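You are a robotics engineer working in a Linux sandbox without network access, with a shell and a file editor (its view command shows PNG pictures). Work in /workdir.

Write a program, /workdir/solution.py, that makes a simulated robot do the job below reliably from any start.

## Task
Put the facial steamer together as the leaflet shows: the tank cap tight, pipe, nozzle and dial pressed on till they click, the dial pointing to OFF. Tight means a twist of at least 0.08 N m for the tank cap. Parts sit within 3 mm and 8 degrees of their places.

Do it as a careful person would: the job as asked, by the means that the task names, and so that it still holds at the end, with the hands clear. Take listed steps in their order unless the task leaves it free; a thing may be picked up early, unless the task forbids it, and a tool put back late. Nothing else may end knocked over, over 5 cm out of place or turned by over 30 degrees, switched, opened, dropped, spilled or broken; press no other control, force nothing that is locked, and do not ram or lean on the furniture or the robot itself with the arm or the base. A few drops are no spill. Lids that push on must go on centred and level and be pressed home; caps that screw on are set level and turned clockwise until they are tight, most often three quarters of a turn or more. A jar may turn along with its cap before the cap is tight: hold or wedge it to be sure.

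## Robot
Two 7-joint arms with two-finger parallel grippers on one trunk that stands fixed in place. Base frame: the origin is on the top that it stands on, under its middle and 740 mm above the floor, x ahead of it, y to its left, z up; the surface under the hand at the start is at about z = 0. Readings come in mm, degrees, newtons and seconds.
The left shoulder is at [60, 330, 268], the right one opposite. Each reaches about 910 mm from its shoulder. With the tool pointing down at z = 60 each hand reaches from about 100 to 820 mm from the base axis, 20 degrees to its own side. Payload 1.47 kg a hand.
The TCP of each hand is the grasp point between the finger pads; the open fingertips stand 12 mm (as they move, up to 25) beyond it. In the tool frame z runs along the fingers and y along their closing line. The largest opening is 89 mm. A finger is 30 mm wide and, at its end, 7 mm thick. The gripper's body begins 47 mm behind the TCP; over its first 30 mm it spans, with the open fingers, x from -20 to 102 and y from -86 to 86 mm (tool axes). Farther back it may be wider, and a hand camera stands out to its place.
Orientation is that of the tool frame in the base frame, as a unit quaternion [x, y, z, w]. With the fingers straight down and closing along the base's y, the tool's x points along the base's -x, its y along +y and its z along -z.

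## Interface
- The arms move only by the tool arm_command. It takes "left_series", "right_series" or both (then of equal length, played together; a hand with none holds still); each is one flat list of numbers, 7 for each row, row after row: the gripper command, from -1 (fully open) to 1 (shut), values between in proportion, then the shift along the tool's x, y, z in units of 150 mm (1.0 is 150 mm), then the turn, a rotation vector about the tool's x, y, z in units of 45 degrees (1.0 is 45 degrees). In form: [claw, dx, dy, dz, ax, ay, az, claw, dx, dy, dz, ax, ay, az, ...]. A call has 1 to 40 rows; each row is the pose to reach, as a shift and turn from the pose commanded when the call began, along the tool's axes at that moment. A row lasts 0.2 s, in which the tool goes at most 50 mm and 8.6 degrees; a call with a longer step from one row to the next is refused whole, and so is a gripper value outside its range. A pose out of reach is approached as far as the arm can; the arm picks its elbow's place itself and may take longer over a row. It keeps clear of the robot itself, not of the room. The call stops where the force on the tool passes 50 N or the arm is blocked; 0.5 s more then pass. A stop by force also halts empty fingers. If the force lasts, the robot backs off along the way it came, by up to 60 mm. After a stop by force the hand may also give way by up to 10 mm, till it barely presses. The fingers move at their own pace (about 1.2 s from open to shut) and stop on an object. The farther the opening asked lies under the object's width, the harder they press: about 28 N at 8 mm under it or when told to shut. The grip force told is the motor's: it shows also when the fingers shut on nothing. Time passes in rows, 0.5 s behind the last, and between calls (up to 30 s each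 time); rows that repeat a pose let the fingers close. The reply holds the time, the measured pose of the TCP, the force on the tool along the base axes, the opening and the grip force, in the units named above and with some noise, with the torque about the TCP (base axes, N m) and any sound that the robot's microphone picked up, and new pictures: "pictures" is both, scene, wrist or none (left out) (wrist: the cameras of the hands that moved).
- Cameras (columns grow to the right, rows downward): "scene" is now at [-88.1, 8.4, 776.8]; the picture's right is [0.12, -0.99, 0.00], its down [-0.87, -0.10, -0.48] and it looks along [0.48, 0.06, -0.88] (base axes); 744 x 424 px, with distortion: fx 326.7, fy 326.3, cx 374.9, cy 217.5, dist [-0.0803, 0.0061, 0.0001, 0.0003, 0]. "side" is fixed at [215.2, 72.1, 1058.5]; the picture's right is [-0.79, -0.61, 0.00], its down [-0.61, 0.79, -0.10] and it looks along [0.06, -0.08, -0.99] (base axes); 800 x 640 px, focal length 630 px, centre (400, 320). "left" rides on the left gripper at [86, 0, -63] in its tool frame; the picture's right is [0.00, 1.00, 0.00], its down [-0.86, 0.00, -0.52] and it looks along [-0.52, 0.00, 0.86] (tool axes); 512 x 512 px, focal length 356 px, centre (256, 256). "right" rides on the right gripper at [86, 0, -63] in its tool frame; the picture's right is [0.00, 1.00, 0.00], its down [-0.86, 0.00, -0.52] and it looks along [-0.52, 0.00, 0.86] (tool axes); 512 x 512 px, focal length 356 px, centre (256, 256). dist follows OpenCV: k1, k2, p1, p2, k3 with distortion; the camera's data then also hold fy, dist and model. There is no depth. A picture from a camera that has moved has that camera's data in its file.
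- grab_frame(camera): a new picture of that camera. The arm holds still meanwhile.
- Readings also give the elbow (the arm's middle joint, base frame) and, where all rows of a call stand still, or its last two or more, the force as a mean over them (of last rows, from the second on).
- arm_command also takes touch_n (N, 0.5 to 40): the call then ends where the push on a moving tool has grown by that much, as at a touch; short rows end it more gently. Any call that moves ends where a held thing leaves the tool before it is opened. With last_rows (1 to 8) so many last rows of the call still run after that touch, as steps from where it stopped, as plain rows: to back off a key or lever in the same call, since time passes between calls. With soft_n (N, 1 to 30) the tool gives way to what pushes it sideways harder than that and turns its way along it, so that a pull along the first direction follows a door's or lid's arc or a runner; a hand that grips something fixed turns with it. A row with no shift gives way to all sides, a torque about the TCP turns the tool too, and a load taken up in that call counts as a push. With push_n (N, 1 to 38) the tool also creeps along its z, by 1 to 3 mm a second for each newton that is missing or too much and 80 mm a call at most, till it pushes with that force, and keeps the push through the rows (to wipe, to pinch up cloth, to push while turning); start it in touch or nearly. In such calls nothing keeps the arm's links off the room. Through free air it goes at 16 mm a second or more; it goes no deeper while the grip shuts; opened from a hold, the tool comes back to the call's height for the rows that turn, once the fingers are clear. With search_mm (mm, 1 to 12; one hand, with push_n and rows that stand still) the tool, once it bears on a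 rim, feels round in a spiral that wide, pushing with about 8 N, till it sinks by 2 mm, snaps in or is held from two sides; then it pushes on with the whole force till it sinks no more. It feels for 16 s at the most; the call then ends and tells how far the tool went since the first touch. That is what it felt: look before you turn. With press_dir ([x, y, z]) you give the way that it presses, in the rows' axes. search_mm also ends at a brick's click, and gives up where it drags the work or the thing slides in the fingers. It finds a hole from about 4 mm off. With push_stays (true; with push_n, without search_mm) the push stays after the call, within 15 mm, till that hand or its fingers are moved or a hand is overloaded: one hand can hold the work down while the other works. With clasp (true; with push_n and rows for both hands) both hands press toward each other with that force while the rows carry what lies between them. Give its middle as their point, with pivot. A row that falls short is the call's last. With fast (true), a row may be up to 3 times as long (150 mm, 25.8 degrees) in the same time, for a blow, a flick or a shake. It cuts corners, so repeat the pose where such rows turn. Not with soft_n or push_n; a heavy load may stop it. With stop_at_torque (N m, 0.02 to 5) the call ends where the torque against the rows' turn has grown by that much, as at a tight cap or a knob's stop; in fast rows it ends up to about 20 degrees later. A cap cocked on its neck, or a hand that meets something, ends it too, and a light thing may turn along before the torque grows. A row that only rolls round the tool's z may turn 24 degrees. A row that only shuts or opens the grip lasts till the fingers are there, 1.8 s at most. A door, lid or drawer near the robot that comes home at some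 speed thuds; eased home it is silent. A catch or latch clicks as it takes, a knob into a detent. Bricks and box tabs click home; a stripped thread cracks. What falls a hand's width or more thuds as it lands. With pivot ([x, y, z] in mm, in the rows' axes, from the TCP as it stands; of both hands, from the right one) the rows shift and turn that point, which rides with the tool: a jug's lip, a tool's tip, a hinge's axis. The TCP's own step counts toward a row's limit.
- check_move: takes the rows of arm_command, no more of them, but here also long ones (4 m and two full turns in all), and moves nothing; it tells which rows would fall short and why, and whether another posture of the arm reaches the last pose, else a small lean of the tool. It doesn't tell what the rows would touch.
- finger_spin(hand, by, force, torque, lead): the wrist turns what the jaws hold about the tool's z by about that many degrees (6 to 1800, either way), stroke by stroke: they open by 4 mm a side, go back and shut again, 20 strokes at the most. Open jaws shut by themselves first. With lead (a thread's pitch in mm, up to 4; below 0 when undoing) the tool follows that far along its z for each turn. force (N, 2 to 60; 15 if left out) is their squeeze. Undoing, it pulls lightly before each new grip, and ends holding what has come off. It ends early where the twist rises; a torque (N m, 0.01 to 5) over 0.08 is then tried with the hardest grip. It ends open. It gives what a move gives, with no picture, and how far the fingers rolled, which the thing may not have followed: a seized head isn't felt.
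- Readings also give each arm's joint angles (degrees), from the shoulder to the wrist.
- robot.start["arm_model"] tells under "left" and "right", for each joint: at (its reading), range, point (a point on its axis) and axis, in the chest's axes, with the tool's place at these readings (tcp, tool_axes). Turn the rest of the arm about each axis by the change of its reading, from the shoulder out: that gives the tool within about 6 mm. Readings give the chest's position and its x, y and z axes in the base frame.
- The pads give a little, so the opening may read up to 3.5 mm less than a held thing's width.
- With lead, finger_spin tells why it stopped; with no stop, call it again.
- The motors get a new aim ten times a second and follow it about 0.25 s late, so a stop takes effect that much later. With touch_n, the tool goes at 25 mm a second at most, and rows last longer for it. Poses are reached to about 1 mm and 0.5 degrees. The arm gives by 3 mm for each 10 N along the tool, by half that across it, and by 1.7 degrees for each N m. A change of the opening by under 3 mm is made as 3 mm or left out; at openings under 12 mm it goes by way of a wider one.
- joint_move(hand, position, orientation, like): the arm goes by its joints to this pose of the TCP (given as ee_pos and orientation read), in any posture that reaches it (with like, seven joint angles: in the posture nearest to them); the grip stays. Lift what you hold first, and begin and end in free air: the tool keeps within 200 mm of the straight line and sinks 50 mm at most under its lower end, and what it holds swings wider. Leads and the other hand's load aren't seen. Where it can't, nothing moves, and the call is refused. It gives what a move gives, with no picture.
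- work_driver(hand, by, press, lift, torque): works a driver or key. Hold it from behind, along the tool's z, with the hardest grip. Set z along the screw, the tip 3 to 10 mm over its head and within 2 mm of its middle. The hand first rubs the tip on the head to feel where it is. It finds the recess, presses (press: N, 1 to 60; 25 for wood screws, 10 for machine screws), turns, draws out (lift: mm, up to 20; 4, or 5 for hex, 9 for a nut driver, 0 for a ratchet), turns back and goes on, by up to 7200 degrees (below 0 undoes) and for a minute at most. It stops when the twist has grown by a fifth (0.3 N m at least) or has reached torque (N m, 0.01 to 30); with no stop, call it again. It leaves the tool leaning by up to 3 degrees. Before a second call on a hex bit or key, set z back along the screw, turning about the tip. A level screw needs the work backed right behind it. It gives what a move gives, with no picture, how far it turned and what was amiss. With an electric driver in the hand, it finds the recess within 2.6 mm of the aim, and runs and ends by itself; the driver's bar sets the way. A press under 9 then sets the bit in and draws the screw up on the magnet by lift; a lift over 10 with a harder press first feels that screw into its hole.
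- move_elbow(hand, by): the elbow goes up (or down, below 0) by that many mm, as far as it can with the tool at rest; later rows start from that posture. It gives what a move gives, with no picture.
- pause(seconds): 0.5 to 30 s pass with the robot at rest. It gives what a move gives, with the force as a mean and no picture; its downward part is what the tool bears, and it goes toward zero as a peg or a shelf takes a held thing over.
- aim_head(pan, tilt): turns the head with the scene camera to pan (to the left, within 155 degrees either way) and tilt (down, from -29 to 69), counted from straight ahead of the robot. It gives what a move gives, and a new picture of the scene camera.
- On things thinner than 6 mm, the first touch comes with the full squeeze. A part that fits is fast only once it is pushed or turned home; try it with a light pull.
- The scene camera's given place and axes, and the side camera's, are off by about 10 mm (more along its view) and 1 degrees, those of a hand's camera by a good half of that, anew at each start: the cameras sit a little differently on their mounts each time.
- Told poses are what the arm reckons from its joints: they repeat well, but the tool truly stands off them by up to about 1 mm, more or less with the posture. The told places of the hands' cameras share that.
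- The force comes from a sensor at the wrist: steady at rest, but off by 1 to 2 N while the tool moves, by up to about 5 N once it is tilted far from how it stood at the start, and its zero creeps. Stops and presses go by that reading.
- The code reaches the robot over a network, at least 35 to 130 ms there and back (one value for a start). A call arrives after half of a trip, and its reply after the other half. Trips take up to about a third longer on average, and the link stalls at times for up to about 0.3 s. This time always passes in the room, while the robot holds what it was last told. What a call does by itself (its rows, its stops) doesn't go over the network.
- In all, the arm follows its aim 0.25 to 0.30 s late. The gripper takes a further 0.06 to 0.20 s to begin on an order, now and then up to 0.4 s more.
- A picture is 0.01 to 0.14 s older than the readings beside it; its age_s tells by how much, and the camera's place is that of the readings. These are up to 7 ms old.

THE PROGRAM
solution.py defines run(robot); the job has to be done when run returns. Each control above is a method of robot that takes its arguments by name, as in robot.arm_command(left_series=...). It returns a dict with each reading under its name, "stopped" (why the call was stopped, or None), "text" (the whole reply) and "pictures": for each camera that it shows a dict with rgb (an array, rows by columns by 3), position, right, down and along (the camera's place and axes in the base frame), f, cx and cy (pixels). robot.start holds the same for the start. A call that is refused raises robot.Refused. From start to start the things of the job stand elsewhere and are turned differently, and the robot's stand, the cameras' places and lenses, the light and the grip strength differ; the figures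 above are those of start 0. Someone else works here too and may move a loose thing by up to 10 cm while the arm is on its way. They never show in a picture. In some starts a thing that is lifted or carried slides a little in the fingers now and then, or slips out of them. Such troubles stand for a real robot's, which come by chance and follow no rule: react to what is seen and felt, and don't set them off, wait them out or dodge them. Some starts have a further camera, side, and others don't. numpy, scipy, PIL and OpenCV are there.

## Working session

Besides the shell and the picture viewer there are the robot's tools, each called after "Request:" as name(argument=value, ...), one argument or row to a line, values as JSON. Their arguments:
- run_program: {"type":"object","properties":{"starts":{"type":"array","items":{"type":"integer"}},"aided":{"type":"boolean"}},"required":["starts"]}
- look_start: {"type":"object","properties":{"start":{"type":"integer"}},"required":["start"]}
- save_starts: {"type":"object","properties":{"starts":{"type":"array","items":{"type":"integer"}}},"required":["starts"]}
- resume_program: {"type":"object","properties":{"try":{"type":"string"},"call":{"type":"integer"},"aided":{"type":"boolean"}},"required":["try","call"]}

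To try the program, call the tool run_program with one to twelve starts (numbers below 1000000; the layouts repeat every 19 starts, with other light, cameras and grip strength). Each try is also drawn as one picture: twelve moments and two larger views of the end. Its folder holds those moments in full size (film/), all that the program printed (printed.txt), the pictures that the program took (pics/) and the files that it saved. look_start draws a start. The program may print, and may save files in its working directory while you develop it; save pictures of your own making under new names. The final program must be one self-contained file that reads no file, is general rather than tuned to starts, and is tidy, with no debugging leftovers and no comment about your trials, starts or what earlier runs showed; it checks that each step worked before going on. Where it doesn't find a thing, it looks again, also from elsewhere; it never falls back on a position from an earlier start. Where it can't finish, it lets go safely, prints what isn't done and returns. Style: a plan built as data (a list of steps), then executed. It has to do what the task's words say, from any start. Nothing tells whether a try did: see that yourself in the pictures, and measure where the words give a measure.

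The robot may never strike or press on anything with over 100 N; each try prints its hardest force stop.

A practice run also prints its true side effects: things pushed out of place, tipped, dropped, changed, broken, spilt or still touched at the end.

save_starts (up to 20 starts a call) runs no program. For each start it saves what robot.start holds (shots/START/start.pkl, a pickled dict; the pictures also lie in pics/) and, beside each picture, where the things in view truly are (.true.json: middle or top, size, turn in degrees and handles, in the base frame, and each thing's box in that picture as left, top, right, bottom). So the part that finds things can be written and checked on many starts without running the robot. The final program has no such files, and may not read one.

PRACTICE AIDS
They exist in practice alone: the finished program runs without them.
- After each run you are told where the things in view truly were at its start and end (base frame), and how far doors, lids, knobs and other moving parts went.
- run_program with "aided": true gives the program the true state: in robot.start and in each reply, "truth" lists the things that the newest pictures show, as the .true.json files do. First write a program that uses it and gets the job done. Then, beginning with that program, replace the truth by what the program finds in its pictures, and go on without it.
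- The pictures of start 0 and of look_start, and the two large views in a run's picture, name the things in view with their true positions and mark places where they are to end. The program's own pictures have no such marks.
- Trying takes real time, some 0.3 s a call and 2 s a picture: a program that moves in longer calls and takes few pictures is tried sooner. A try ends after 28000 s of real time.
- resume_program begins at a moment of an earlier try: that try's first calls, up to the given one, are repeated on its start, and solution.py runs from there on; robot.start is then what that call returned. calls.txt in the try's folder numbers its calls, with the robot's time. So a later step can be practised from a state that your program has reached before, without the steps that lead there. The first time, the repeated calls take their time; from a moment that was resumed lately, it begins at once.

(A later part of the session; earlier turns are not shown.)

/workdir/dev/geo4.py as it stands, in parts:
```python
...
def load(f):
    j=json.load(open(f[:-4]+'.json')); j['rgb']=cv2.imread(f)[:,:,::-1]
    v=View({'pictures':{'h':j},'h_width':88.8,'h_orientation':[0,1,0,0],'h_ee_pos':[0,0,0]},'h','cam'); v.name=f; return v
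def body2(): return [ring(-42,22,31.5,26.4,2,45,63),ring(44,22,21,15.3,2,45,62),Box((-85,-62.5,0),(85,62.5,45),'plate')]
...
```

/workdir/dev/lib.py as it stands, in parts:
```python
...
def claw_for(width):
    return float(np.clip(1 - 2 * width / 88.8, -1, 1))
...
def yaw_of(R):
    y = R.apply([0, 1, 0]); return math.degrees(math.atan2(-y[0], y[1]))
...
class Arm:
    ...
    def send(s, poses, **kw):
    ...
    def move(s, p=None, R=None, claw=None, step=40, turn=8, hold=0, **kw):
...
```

```bash
cd /workdir && ls runs/015_start3/pics | head -80; cat dev/mont.py; tail -3 runs/015_start3/calls.txt; python - <<'EOF'
import pickle
for tag,side,rep in pickle.load(open('runs/015_start3/log.pkl','rb')):
    print(tag, rep['text'][-300:].replace('\n',' | ')[-200:])
EOF
```

```text
023_side.json
023_side.png
024_left.json
024_left.png
027_side.json
027_side.png
028_left.json
028_left.png
030_side.json
030_side.png
031_left.json
031_left.png
035_side.json
035_side.png
036_left.json
036_left.png
038_left.json
038_left.png
039_side.json
039_side.png
040_left.json
040_left.png
042_left.json
042_left.png
044_left.json
044_left.png
045_side.json
045_side.png
046_left.json
046_left.png
048_left.json
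048_left.png
050_side.json
050_side.png
051_left.json
051_left.png
054_side.json
054_side.png
055_left.json
055_left.png
057_side.json
057_side.png
058_left.json
058_left.png
061_side.json
061_side.png
062_left.json
062_left.png
064_side.json
064_side.png
065_left.json
065_left.png
067_side.json
067_side.png
068_left.json
068_left.png
071_left.json
071_left.png
072_side.json
072_side.png
073_left.json
073_left.png
import sys,cv2,numpy as np
out=sys.argv[1]; cols=int(sys.argv[2]); opts=sys.argv[3]; fs=sys.argv[4:]
ims=[]
for f in fs:
    im=cv2.imread(f)
    if 'r' in opts: im=im[::-1,::-1].copy()
    if 'b' in opts: im=np.clip(255*(im/255.)**0.7,0,255).astype(np.uint8)
    if 'h' in opts: im=cv2.resize(im,None,fx=.7,fy=.7,interpolation=cv2.INTER_AREA)
    if '2' in opts: im=cv2.resize(im,None,fx=2,fy=2,interpolation=cv2.INTER_CUBIC)
    cv2.putText(im,f.split('/')[-1][:-4],(5,14),0,.5,(0,255,255),1)
    ims.append(im)
h=max(i.shape[0] for i in ims); w=max(i.shape[1] for i in ims)
rows=(len(ims)+cols-1)//cols
M=np.zeros((rows*h,cols*w,3),np.uint8)
for k,i in enumerate(ims): M[k//cols*h:k//cols*h+i.shape[0],k%cols*w:k%cols*w+i.shape[1]]=i
cv2.imwrite(out,M)
59 67.6 s arm_command
60 67.6 s grab_frame
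61 67.7 s grab_frame
dial pre | left joints allow a turn about the tool's z of: [150.0, -280.0] | chest position: [-0.0, -0.1, 268.0] | chest axes: [[1.0, 0.0, 0.0], [0.0, 1.0, 0.0], [0.0, 0.0, 1.0]] | head pan, tilt: [-4.6, 61.5]
dial grip | left joints allow a turn about the tool's z of: [150.0, -270.0] | chest position: [-0.0, -0.1, 268.0] | chest axes: [[1.0, 0.0, 0.0], [0.0, 1.0, 0.0], [0.0, 0.0, 1.0]] | head pan, tilt: [-4.6, 61.5]
dial held | left joints allow a turn about the tool's z of: [180.0, -290.0] | chest position: [-0.0, -0.1, 268.0] | chest axes: [[1.0, 0.0, 0.0], [0.0, 1.0, 0.0], [0.0, 0.0, 1.0]] | head pan, tilt: [-4.6, 61.5]
dial over | left joints allow a turn about the tool's z of: [250.0, -190.0] | chest position: [-0.0, -0.1, 268.0] | chest axes: [[1.0, 0.0, 0.0], [0.0, 1.0, 0.0], [0.0, 0.0, 1.0]] | head pan, tilt: [-4.6, 61.5]
dial done | left joints allow a turn about the tool's z of: [250.0, -190.0] | chest position: [-0.0, -0.1, 268.0] | chest axes: [[1.0, 0.0, 0.0], [0.0, 1.0, 0.0], [0.0, 0.0, 1.0]] | head pan, tilt: [-4.6, 61.5]
```

```bash
cd /workdir && P=runs/015_start3/pics; python dev/mont.py dev/a.png 3 r $P/024_left.png $P/036_left.png $P/038_left.png $P/042_left.png $P/048_left.png $P/071_left.png
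cat > dev/e13.py <<'EOF'
def run(robot):
    L = Arm(robot, 'left')
    T = {}
    def tr(*ns):
        for t in robot.grab_frame(camera='side')['truth']: T[t['name']] = t
        for t in robot.grab_frame(camera='left')['truth']: T[t['name']] = t
        print('   truth', [(n[:9], T[n]['centre'], T[n]['yaw'], T[n]['tilt'], T[n]['foot_top_z']) for n in ns if n in T])
    def say(A, tag, rep):
        extra = [l for l in rep['text'].split('\n') if not l.startswith(('left', 'right', 'chest', 'head', 't:'))]
        print(tag, A.mp, round(yaw_of(A.mR), 1), 'F', A.F, 'T', A.T.tolist(), 'w', A.w, [e[:50] for e in extra])
    L.move([209.5, 41, 95], claw=1, hold=6)
    say(L, 'touch', L.move([209.5, 41, 80], step=3, touch_n=3)); tr('dial knob')
    for f in (6, 12, 20, 30, 38):
        say(L, 'push %d' % f, L.send([(L.claw, L.p, L.R)] * 6, push_n=f)); tr('dial knob')
    L.move(L.p + [0, 0, 15]); L.move(claw=claw_for(40), hold=3); tr('dial knob')
    L.move([209.5, 41, 75]); say(L, 'grip', L.move(claw=claw_for(14), hold=4))
    for k in range(4):
        say(L, 'turn', L.move(R=L.R * Rot.from_euler('z', 5, degrees=True), hold=2)); tr('dial knob')
    for k in range(6):
        say(L, 'turn', L.move(R=L.R * Rot.from_euler('z', -5, degrees=True), hold=2)); tr('dial knob')
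    say(L, 'pull', L.move(L.p + [0, 0, 5], step=1, touch_n=4, hold=0)); tr('dial knob', 'steamer body')
    L.move(claw=claw_for(40), hold=3); L.move(L.p + [0, 0, 40]); tr('dial knob', 'steamer body')
EOF
cat dev/lib.py dev/e13.py > solution.py
```

```text
(no output)
```

View /workdir/dev/a.png

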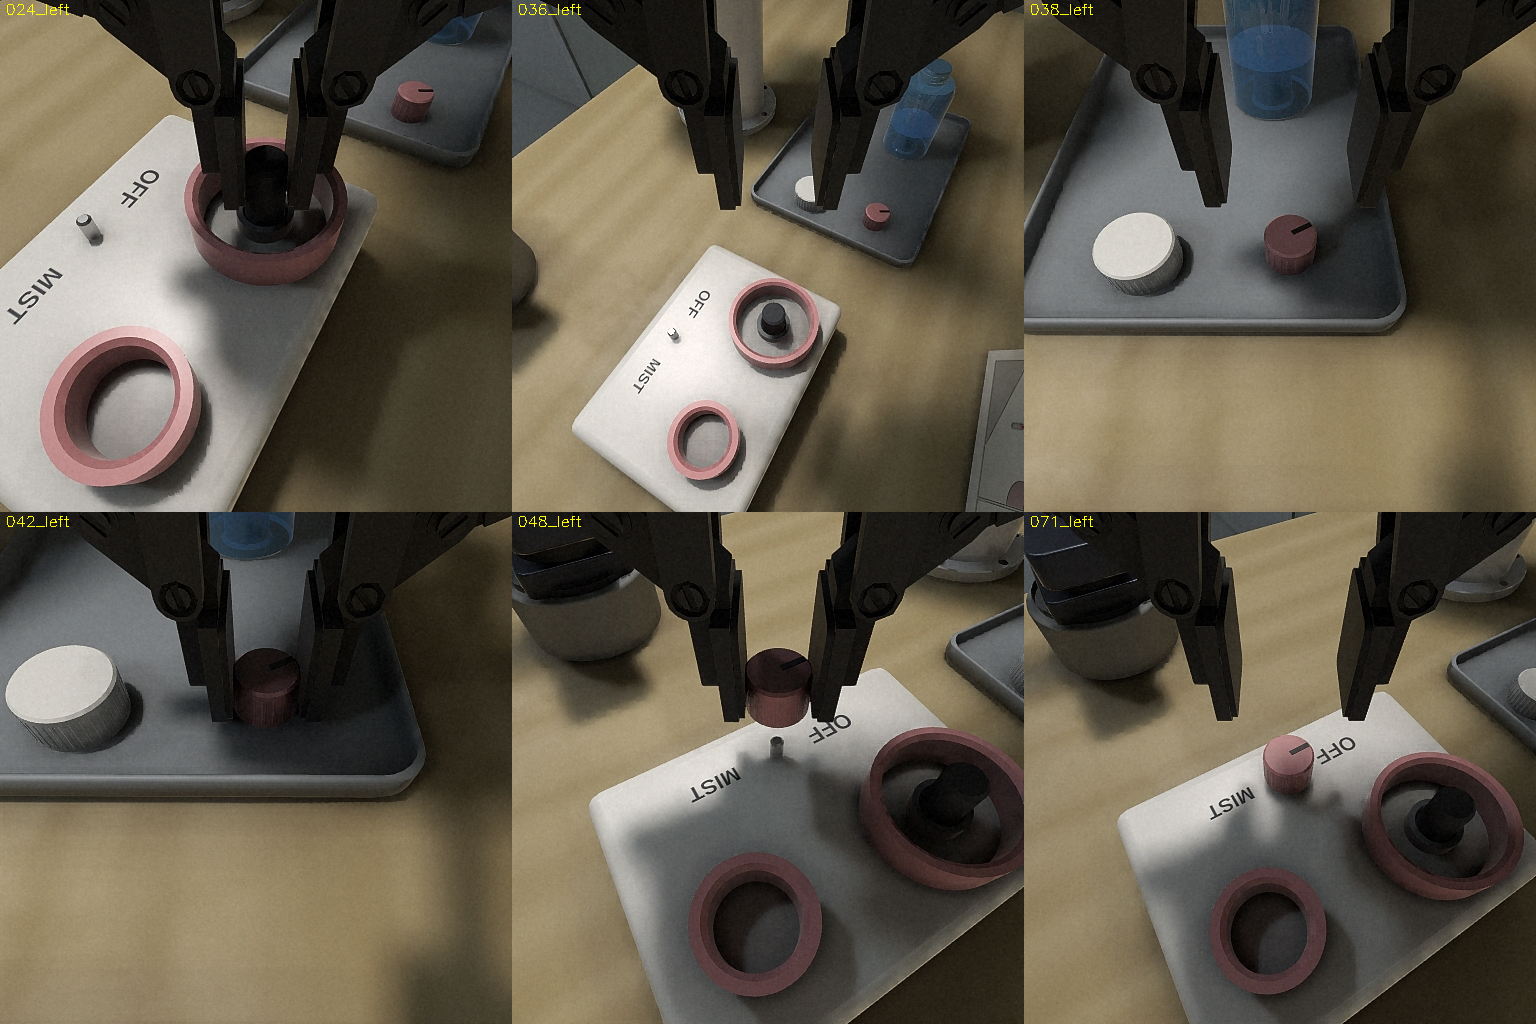

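Request:
resume_program(
  try="015_start3",
  call=61,
  aided=true,
)

```text
start 3: the program ran to its end; ended at 105 s after 62 calls; force stops 0; side effects: none; picture: runs/016_start3/film.png
truly, at the start (base frame, mm): steamer body middle [246.0, 41.0, 32.0], turned -90.0 degrees; charcoal filter middle [295.0, 307.0, 19.0], turned -90.0 degrees; water tank middle [285.0, 372.0, 53.0], turned -90.0 degrees; aroma basket middle [216.0, -193.0, 18.0], turned -92.0 degrees; aroma wick middle [286.0, -201.0, 23.0], turned -92.0 degrees; tank cap middle [225.0, 242.0, 13.0], turned -90.0 degrees; steam pipe middle [275.0, -356.0, 54.0], turned -92.0 degrees; swivel nozzle middle [270.0, -273.0, 41.0], turned -72.0 degrees; dial knob middle [295.0, 247.0, 13.0], turned -150.0 degrees; steamer leaflet middle [540.0, -33.0, 133.0], turned -85.0 degrees; left steamer tray middle [255.0, 327.0, 7.0], turned -90.0 degrees; right steamer tray middle [243.0, -279.0, 7.0], turned -92.0 degrees; honey stock carton middle [640.0, 425.0, 55.0], turned -91.0 degrees
truly, at the end (base frame, mm): steamer body middle [247.0, 41.0, 32.0], turned -90.0 degrees; charcoal filter middle [269.0, 83.0, 60.0], turned -60.0 degrees; water tank middle [285.0, 372.0, 53.0], turned -90.0 degrees; aroma basket middle [216.0, -193.0, 18.0], turned -92.0 degrees; aroma wick middle [286.0, -201.0, 23.0], turned -92.0 degrees; tank cap middle [225.0, 242.0, 13.0], turned -90.0 degrees; steam pipe middle [275.0, -356.0, 54.0], turned -92.0 degrees; swivel nozzle middle [270.0, -273.0, 41.0], turned -72.0 degrees; dial knob middle [210.0, 41.0, 54.0], turned -89.0 degrees; left steamer tray middle [255.0, 327.0, 7.0], turned -90.0 degrees; steamer leaflet middle [540.0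, -33.0, 133.0], turned -85.0 degrees; right steamer tray middle [243.0, -279.0, 7.0], turned -92.0 degrees
3.7  6.3 19.5] T [0.24, 0.1, 0.0] w 0.0 []
   truth [('dial knob', [210.0, 41.0, 55.0], -89.0, 1, [46.0, 63.0])]
push 30 [209.7  40.3  86.4] 150.0 F [-6.9 10.2 28.7] T [0.32, 0.13, -0.01] w 0.0 ['heard: snap']
   truth [('dial knob', [209.0, 41.0, 54.0], -89.0, 1, [45.0, 62.0])]
push 38 [209.7  40.2  86.4] 150.0 F [-8.9 13.9 37.8] T [0.43, 0.23, -0.01] w 0.0 []
   truth [('dial knob', [210.0, 41.0, 54.0], -89.0, 1, [45.0, 62.0])]
   truth [('dial knob', [210.0, 41.0, 54.0], -89.0, 0, [45.0, 62.0])]
grip [209.3  41.3  74.9] 150.0 F [-1.  -1.1  0. ] T [-0.04, 0.06, -0.03] w 24.0 []
turn [209.9  41.3  75.1] 145.6 F [-0.8 -2.1 -0.5] T [0.0, -0.01, 0.2] w 24.0 []
   truth [('dial knob', [210.0, 41.0, 54.0], -90.0, 0, [45.0, 62.0])]
turn [209.8  41.3  75.1] 140.1 F [-0.3 -1.1 -0.2] T [0.06, 0.01, 0.15] w 23.5 []
   truth [('dial knob', [210.0, 41.0, 54.0], -89.0, 0, [45.0, 62.0])]
turn [209.8  41.4  75.1] 135.2 F [-0.4 -0.3 -0. ] T [0.03, -0.04, 0.19] w 24.0 []
   truth [('dial knob', [210.0, 41.0, 54.0], -90.0, 0, [45.0, 62.0])]
turn [209.9  41.2  75. ] 130.5 F [-0.2 -0.7 -0.4] T [0.03, -0.06, 0.29] w 23.5 []
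   truth [('dial knob', [210.0, 41.0, 54.0], -90.0, 0, [45.0, 62.0])]
turn [209.7  41.3  75. ] 134.5 F [-0.1 -0.2 -0.1] T [0.07, 0.0, -0.18] w 23.5 []
   truth [('dial knob', [210.0, 41.0, 54.0], -89.0, 0, [45.0, 62.0])]
turn [209.8  41.3  75. ] 139.7 F [-0.2 -0.1 -0.3] T [0.05, -0.03, -0.31] w 23.5 []
   truth [('dial knob', [210.0, 41.0, 54.0], -89.0, 0, [45.0, 62.0])]
turn [209.8  41.3  75. ] 144.3 F [ 0.3  0.  -0.3] T [0.13, -0.04, -0.24] w 23.5 []
   truth [('dial knob', [210.0, 41.0, 54.0], -89.0, 0, [45.0, 62.0])]
turn [209.9  41.2  75. ] 149.7 F [-0.1 -0.2 -0.4] T [0.01, -0.04, -0.26] w 24.0 []
   truth [('dial knob', [210.0, 41.0, 54.0], -89.0, 0, [45.0, 62.0])]
turn [209.9  41.2  74.9] 154.8 F [ 0.  -0.2 -0.3] T [0.05, 0.01, -0.22] w 24.0 []
   truth [('dial knob', [210.0, 41.0, 54.0], -89.0, 0, [45.0, 62.0])]
turn [209.9  41.3  74.9] 159.8 F [ 0.1 -0.  -0.1] T [0.06, -0.01, -0.16] w 23.5 []
   truth [('dial knob', [210.0, 41.0, 54.0], -89.0, 0, [45.0, 62.0])]
pull [209.9  41.3  74.9] 159.9 F [-0.2  0.  -0.1] T [0.05, -0.01, -0.05] w 23.5 ['stopped in row 3 (left hand): the force on the too']
   truth [('dial knob', [210.0, 41.0, 54.0], -89.0, 0, [45.0, 62.0]), ('steamer b', [247.0, 41.0, 32.0], -90.0, 0, [0.0, 63.0])]
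   truth [('dial knob', [210.0, 41.0, 54.0], -89.0, 0, [45.0, 62.0]), ('steamer b', [247.0, 41.0, 32.0], -90.0, 0, [0.0, 63.0])]
```

```bash
cd /workdir
python - <<'EOF'
import pickle, cv2, numpy as np
L=pickle.load(open('runs/008_start3/log.pkl','rb'))
ims=[]
for tag,side,rep in L:
    if tag.split()[-1] in ('pre','grip','over'):
        im=rep['pictures'][side]['rgb'][::-1,::-1,::-1]
        im=im[20:420,106:406].copy()
        cv2.putText(im,tag,(5,14),0,.5,(0,255,255),1); ims.append(im)
M=np.vstack([np.hstack(ims[k::3]) for k in range(3)])
cv2.imwrite('dev/a.png',cv2.resize(M,None,fx=.9,fy=.9,interpolation=cv2.INTER_AREA)); print(M.shape)
print({k:(v if k!='rgb' else v.shape) for k,v in L[0][2]['pictures']['left'].items()}); print(L[0][2].keys())
s=pickle.load(open('shots/0/start.pkl','rb')); print({k:(v if k!='rgb' else v.shape) for k,v in s['pictures']['scene'].items()}); print(s.keys())
EOF
```

```text
(1200, 2100, 3)
{'position': array([296. , 220.5, 152.4]), 'right': array([-1.    , -0.0013,  0.003 ]), 'down': array([4.000e-04, 8.553e-01, 5.181e-01]), 'along': array([-0.0033,  0.5181, -0.8553]), 'f': 355.7, 'cx': 256.0, 'cy': 256.0, 'age_s': 0.05, 'rgb': (512, 512, 3)}
dict_keys(['stopped', 'text', 't', 'left_ee_pos', 'left_orientation', 'left_force', 'left_ft_torque', 'left_width', 'left_finger_force', 'left_joint angles', 'left_elbow', 'right_ee_pos', 'right_orientation', 'right_force', 'right_ft_torque', 'right_width', 'right_finger_force', 'right_joint angles', 'right_elbow', "left joints allow a turn about the tool's z of", 'chest position', 'chest axes', 'head pan, tilt', 'truth', 'pictures'])
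{'position': array([-88.1,   8.4, 776.8]), 'right': array([ 0.1154, -0.9933,  0.    ]), 'down': array([-0.8713, -0.1013, -0.4802]), 'along': array([ 0.477 ,  0.0554, -0.8772]), 'f': 326.7, 'cx': 374.9, 'cy': 217.5, 'fy': 326.3, 'dist': array([-0.0803,  0.0061,  0.0001,  0.0003,  0.    ]), 'model': 'radial', 'age_s': 0.042, 'rgb': (424, 744, 3)}
dict_keys(['stopped', 'text', 't', 'left_ee_pos', 'left_orientation', 'left_force', 'left_ft_torque', 'left_width', 'left_finger_force', 'left_joint angles', 'left_elbow', 'right_ee_pos', 'right_orientation', 'right_force', 'right_ft_torque', 'right_width', 'right_finger_force', 'right_joint angles', 'right_elbow', 'chest position', 'chest axes', 'head pan, tilt', 'pictures', 'arm_model'])
```

View /workdir/dev/a.png

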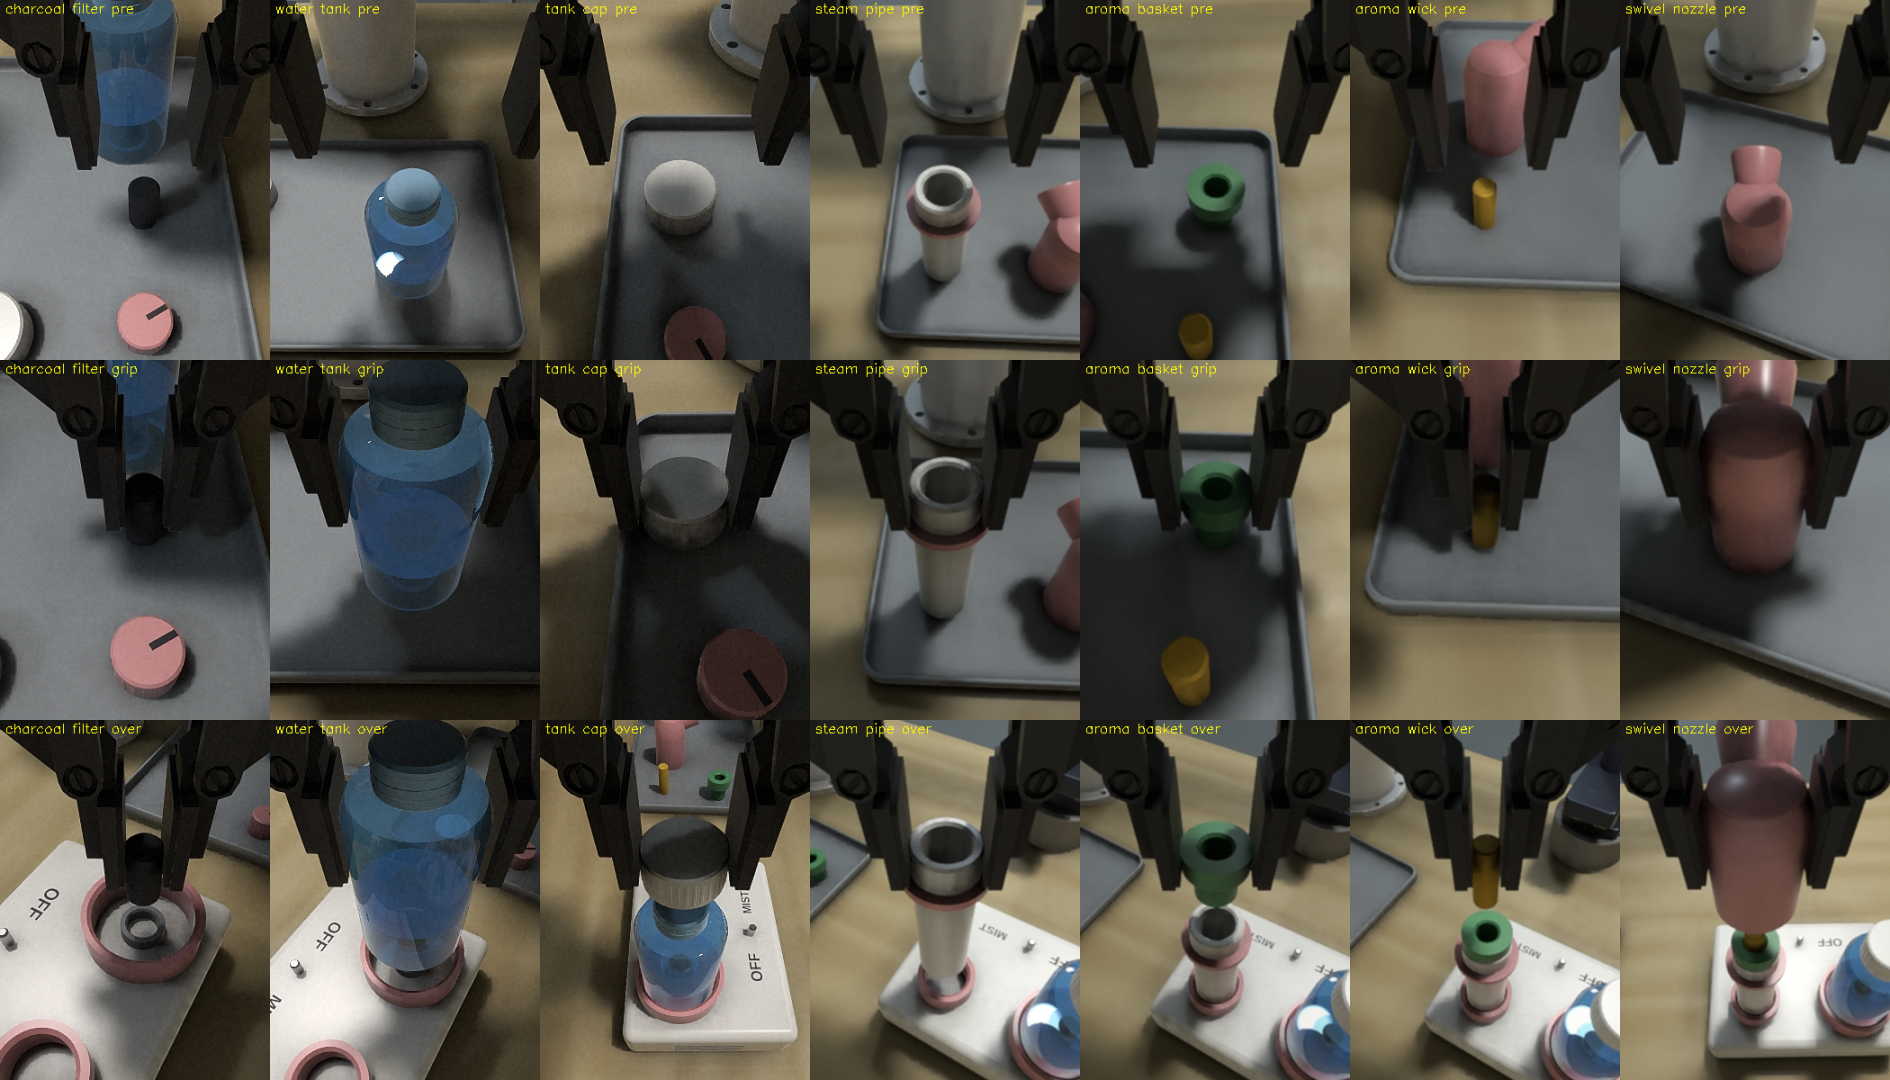

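```bash
cd /workdir && df -h . | tail -1; du -sh runs; cat dev/geo1.py | head -60; python - <<'EOF'
import pickle,glob
for s in range(19):
    d=pickle.load(open(f'shots/{s}/start.pkl','rb'))
    print(s,{k:(p['rgb'].shape[:2],p['f'],p.get('model')) for k,p in d['pictures'].items()})
EOF
```

```text
/dev/vda        252G  1.9G   80G   3% /
376M	runs
import sys,pickle; sys.path.insert(0,'/workdir/dev')
exec(open('/workdir/src/a_geom.py').read())
np.set_printoptions(precision=2, suppress=True, linewidth=200)
NOM=np.eye(4); NOM[:3,:3]=Rotation.from_matrix(np.array([[0,1,0],[-.8564,0,-.5164],[-.5164,0,.8564]]).T).as_matrix()
class View:
    def __init__(s,rep,h,mode='mix'):
        p=rep['pictures'][h]; s.rgb=p['rgb'].astype(np.float32); s.f=p['f']; s.c=np.array([p['cx'],p['cy']])-.5; s.w=rep[h+'_width']
        s.tool=np.eye(4); s.tool[:3,:3]=Rotation.from_quat(rep[h+'_orientation']).as_matrix(); s.tool[:3,3]=rep[h+'_ee_pos']
        s.told=np.eye(4); s.told[:3,:3]=Rotation.from_matrix(np.array([p['right'],p['down'],p['along']]).T).as_matrix(); s.told[:3,3]=p['position']
        s.mount=inverse(s.tool)@s.told
        if mode!='tool': s.tool[:3,:3]=s.told[:3,:3]@NOM[:3,:3].T
        if mode=='cam': s.tool[:3,3]=s.told[:3,3]-s.tool[:3,:3]@[86.3,0,-62.9]
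        s.cam=s.tool@s.mount
    def set(s,mount): s.cam=s.tool@mount
    def project(s,P):
        q=(P-s.cam[:3,3])@s.cam[:3,:3]; return q[...,:2]/q[...,2:]*s.f+s.c
    def rays(s,uv): return np.c_[(uv-s.c)/s.f,np.ones(len(uv))]@s.cam[:3,:3].T
    def chan(s,t):
        w={'pink':(1,-1.4,.4),'green':(-.6,1,-.4),'yellow':(.2,.8,-1),'blue':(-1,0,1),'white':(.33,.33,.33),'dark':(-.33,-.33,-.33)}[t]
        return s.rgb@np.array(w,np.float32)
def fingers(w):
    tip=np.interp(w,[0,12,24,36,52,70,89],[24.4,25.3,25.2,24.6,22.7,18.5,12.3])
    return [Box((-19,k*(w/2-2),tip+2),(19,k*(w/2+25),-60)) for k in(-1,1)]
def outline(v,solids,where,others,tints,spacing=2.,clear=2.):
    scene=placed(solids,where)+others; eye=v.cam[:3,3]; P=[];D=[];I=[]
    for i,so in enumerate(solids):
        if not set(so.tints)&set(tints): continue
        p,d=so.lines(apply(inverse(where@so.place),eye),spacing); P.append(apply(so.place,p)); D.append(d@so.place[:3,:3].T); I.append(np.full(len(p),i))
    P,D,I=np.vstack(P),np.vstack(D),np.concatenate(I)
    W=apply(where,P); uv=v.project(W); t=v.project(apply(where,P+.1*D))-uv; n=np.c_[-t[:,1],t[:,0]]/np.linalg.norm(t,axis=1)[:,None]
    z=(W-eye)@v.cam[:3,2]
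    (da,ta),(db,tb),(_,fa),(_,fb)=[cast(scene,eye,v.rays(uv+k*n)) for k in(.1,-.1,clear,-clear)]
    flip=np.isin(ta,tints); inside=np.where(flip,ta,tb); n[flip]*=-1
    ok=(ta!=tb)&(ta==fa)&(tb==fb)&np.isin(inside,tints)&(np.maximum(da,db)>z-1)&(np.minimum(da,db)>z-8)&(uv>8).all(1)&(uv<503).all(1)&(ta!='other')&(tb!='other')
    return P[ok],n[ok],inside[ok],I[ok],np.where(flip,tb,ta)[ok]
def edges(v,uv,n,tint,reach):
    k=np.arange(-reach-1,reach+1.01,.25); off=np.zeros(len(uv)); st=np.zeros(len(uv))
    for t in set(tint):
        m=tint==t; im=cv2.GaussianBlur(v.chan(t),(0,0),.7); tan=np.c_[-n[m,1],n[m,0]]
        pr=0
        for a in(-1,0,1):
            q=uv[m,None]+k[None,:,None]*n[m,None]+a*tan[:,None]; pr=pr+map_coordinates(im,[q[...,1],q[...,0]],order=1,mode='nearest')/3
        g=pr[:,:-8]-pr[:,8:]; j=np.clip(g.argmax(1),1,g.shape[1]-2); r=np.arange(len(j))
        a,b,c=g[r,j-1],g[r,j],g[r,j+1]
        off[m]=k[4:-4][j]+.25*np.clip(.5*(a-c)/np.minimum(a-2*b+c,-1e-6),-1,1); st[m]=b
    return off,st
def show(v,sets,box=None,S=3):
    im=cv2.resize(np.clip(255*(v.rgb[:,:,::-1]/255)**.7,0,255).astype(np.uint8),None,fx=S,fy=S,interpolation=cv2.INTER_CUBIC)
    for uv,col in sets:
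        for u in uv: cv2.circle(im,tuple(np.round((u+.5)*S-.5).astype(int)),1,col,-1)
    return im
def ring(x,y,ro,ri,ch,z0,z1): return Turned([(ro,z0),(ro,z1),(ri+ch,z1),(ri,z1-ch),(ri,z0)],'pink',pose((x,y,0)))
def body(g):
    return [ring(-g[0]/2,20+g[1]*0,g[2],g[3],2,g[6],g[7]),ring(g[0]/2,20,g[4],g[5],2,g[6],g[8]),Box((-85,-62.5,0),(85,62.5,g[6]),'plate')]
0 {'scene': ((424, 744), 326.7, 'radial'), 'right': ((512, 512), 355.7, None), 'left': ((512, 512), 355.7, None), 'side': ((640, 800), 630.3, None)}
1 {'scene': ((424, 744), 323.1, 'radial'), 'right': ((512, 512), 355.7, None), 'left': ((512, 512), 355.7, None), 'side': ((640, 800), 767.6, None)}
2 {'scene': ((424, 744), 352.7, 'radial'), 'right': ((512, 512), 355.7, None), 'left': ((512, 512), 355.7, None), 'side': ((640, 800), 879.2, None)}
3 {'scene': ((424, 744), 319.1, 'radial'), 'right': ((512, 512), 355.7, None), 'left': ((512, 512), 355.7, None), 'side': ((640, 800), 746.5, None)}
4 {'scene': ((424, 744), 324.7, 'radial'), 'right': ((512, 512), 355.7, None), 'left': ((512, 512), 355.7, None), 'side': ((640, 800), 755.4, None)}
5 {'scene': ((424, 744), 384.1, 'radial'), 'right': ((512, 512), 355.7, None), 'left': ((512, 512), 355.7, None), 'side': ((640, 800), 801.9, None)}
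6 {'scene': ((424, 744), 325.7, 'radial'), 'right': ((512, 512), 355.7, None), 'left': ((512, 512), 355.7, None), 'side': ((640, 800), 819.2, None)}
7 {'scene': ((424, 744), 372.4, 'radial'), 'right': ((512, 512), 355.7, None), 'left': ((512, 512), 355.7, None), 'side': ((640, 800), 717.5, None)}
8 {'scene': ((424, 744), 355.9, 'radial'), 'right': ((512, 512), 355.7, None), 'left': ((512, 512), 355.7, None), 'side': ((640, 800), 543.8, None)}
9 {'scene': ((424, 744), 359.6, 'radial'), 'right': ((512, 512), 355.7, None), 'left': ((512, 512), 355.7, None), 'side': ((640, 800), 629.4, None)}
10 {'scene': ((424, 744), 346.1, 'radial'), 'right': ((512, 512), 355.7, None), 'left': ((512, 512), 355.7, None), 'side': ((640, 800), 643.6, None)}
11 {'scene': ((424, 744), 345.1, 'radial'), 'right': ((512, 512), 355.7, None), 'left': ((512, 512), 355.7, None), 'side': ((640, 800), 617.2, None)}
12 {'scene': ((424, 744), 328.1, 'radial'), 'right': ((512, 512), 355.7, None), 'left': ((512, 512), 355.7, None), 'side': ((640, 800), 663.7, None)}
13 {'scene': ((424, 744), 357.5, 'radial'), 'right': ((512, 512), 355.7, None), 'left': ((512, 512), 355.7, None), 'side': ((640, 800), 722.8, None)}
14 {'scene': ((424, 744), 398.4, 'radial'), 'right': ((512, 512), 355.7, None), 'left': ((512, 512), 355.7, None), 'side': ((640, 800), 778.8, None)}
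15 {'scene': ((424, 744), 377.0, 'radial'), 'right': ((512, 512), 355.7, None), 'left': ((512, 512), 355.7, None), 'side': ((640, 800), 802.7, None)}
16 {'scene': ((424, 744), 325.2, 'radial'), 'right': ((512, 512), 355.7, None), 'left': ((512, 512), 355.7, None), 'side': ((640, 800), 796.4, None)}
17 {'scene': ((424, 744), 351.7, 'radial'), 'right': ((512, 512), 355.7, None), 'left': ((512, 512), 355.7, None), 'side': ((640, 800), 857.3, None)}
18 {'scene': ((424, 744), 341.5, 'radial'), 'right': ((512, 512), 355.7, None), 'left': ((512, 512), 355.7, None), 'side': ((640, 800), 691.9, None)}
```

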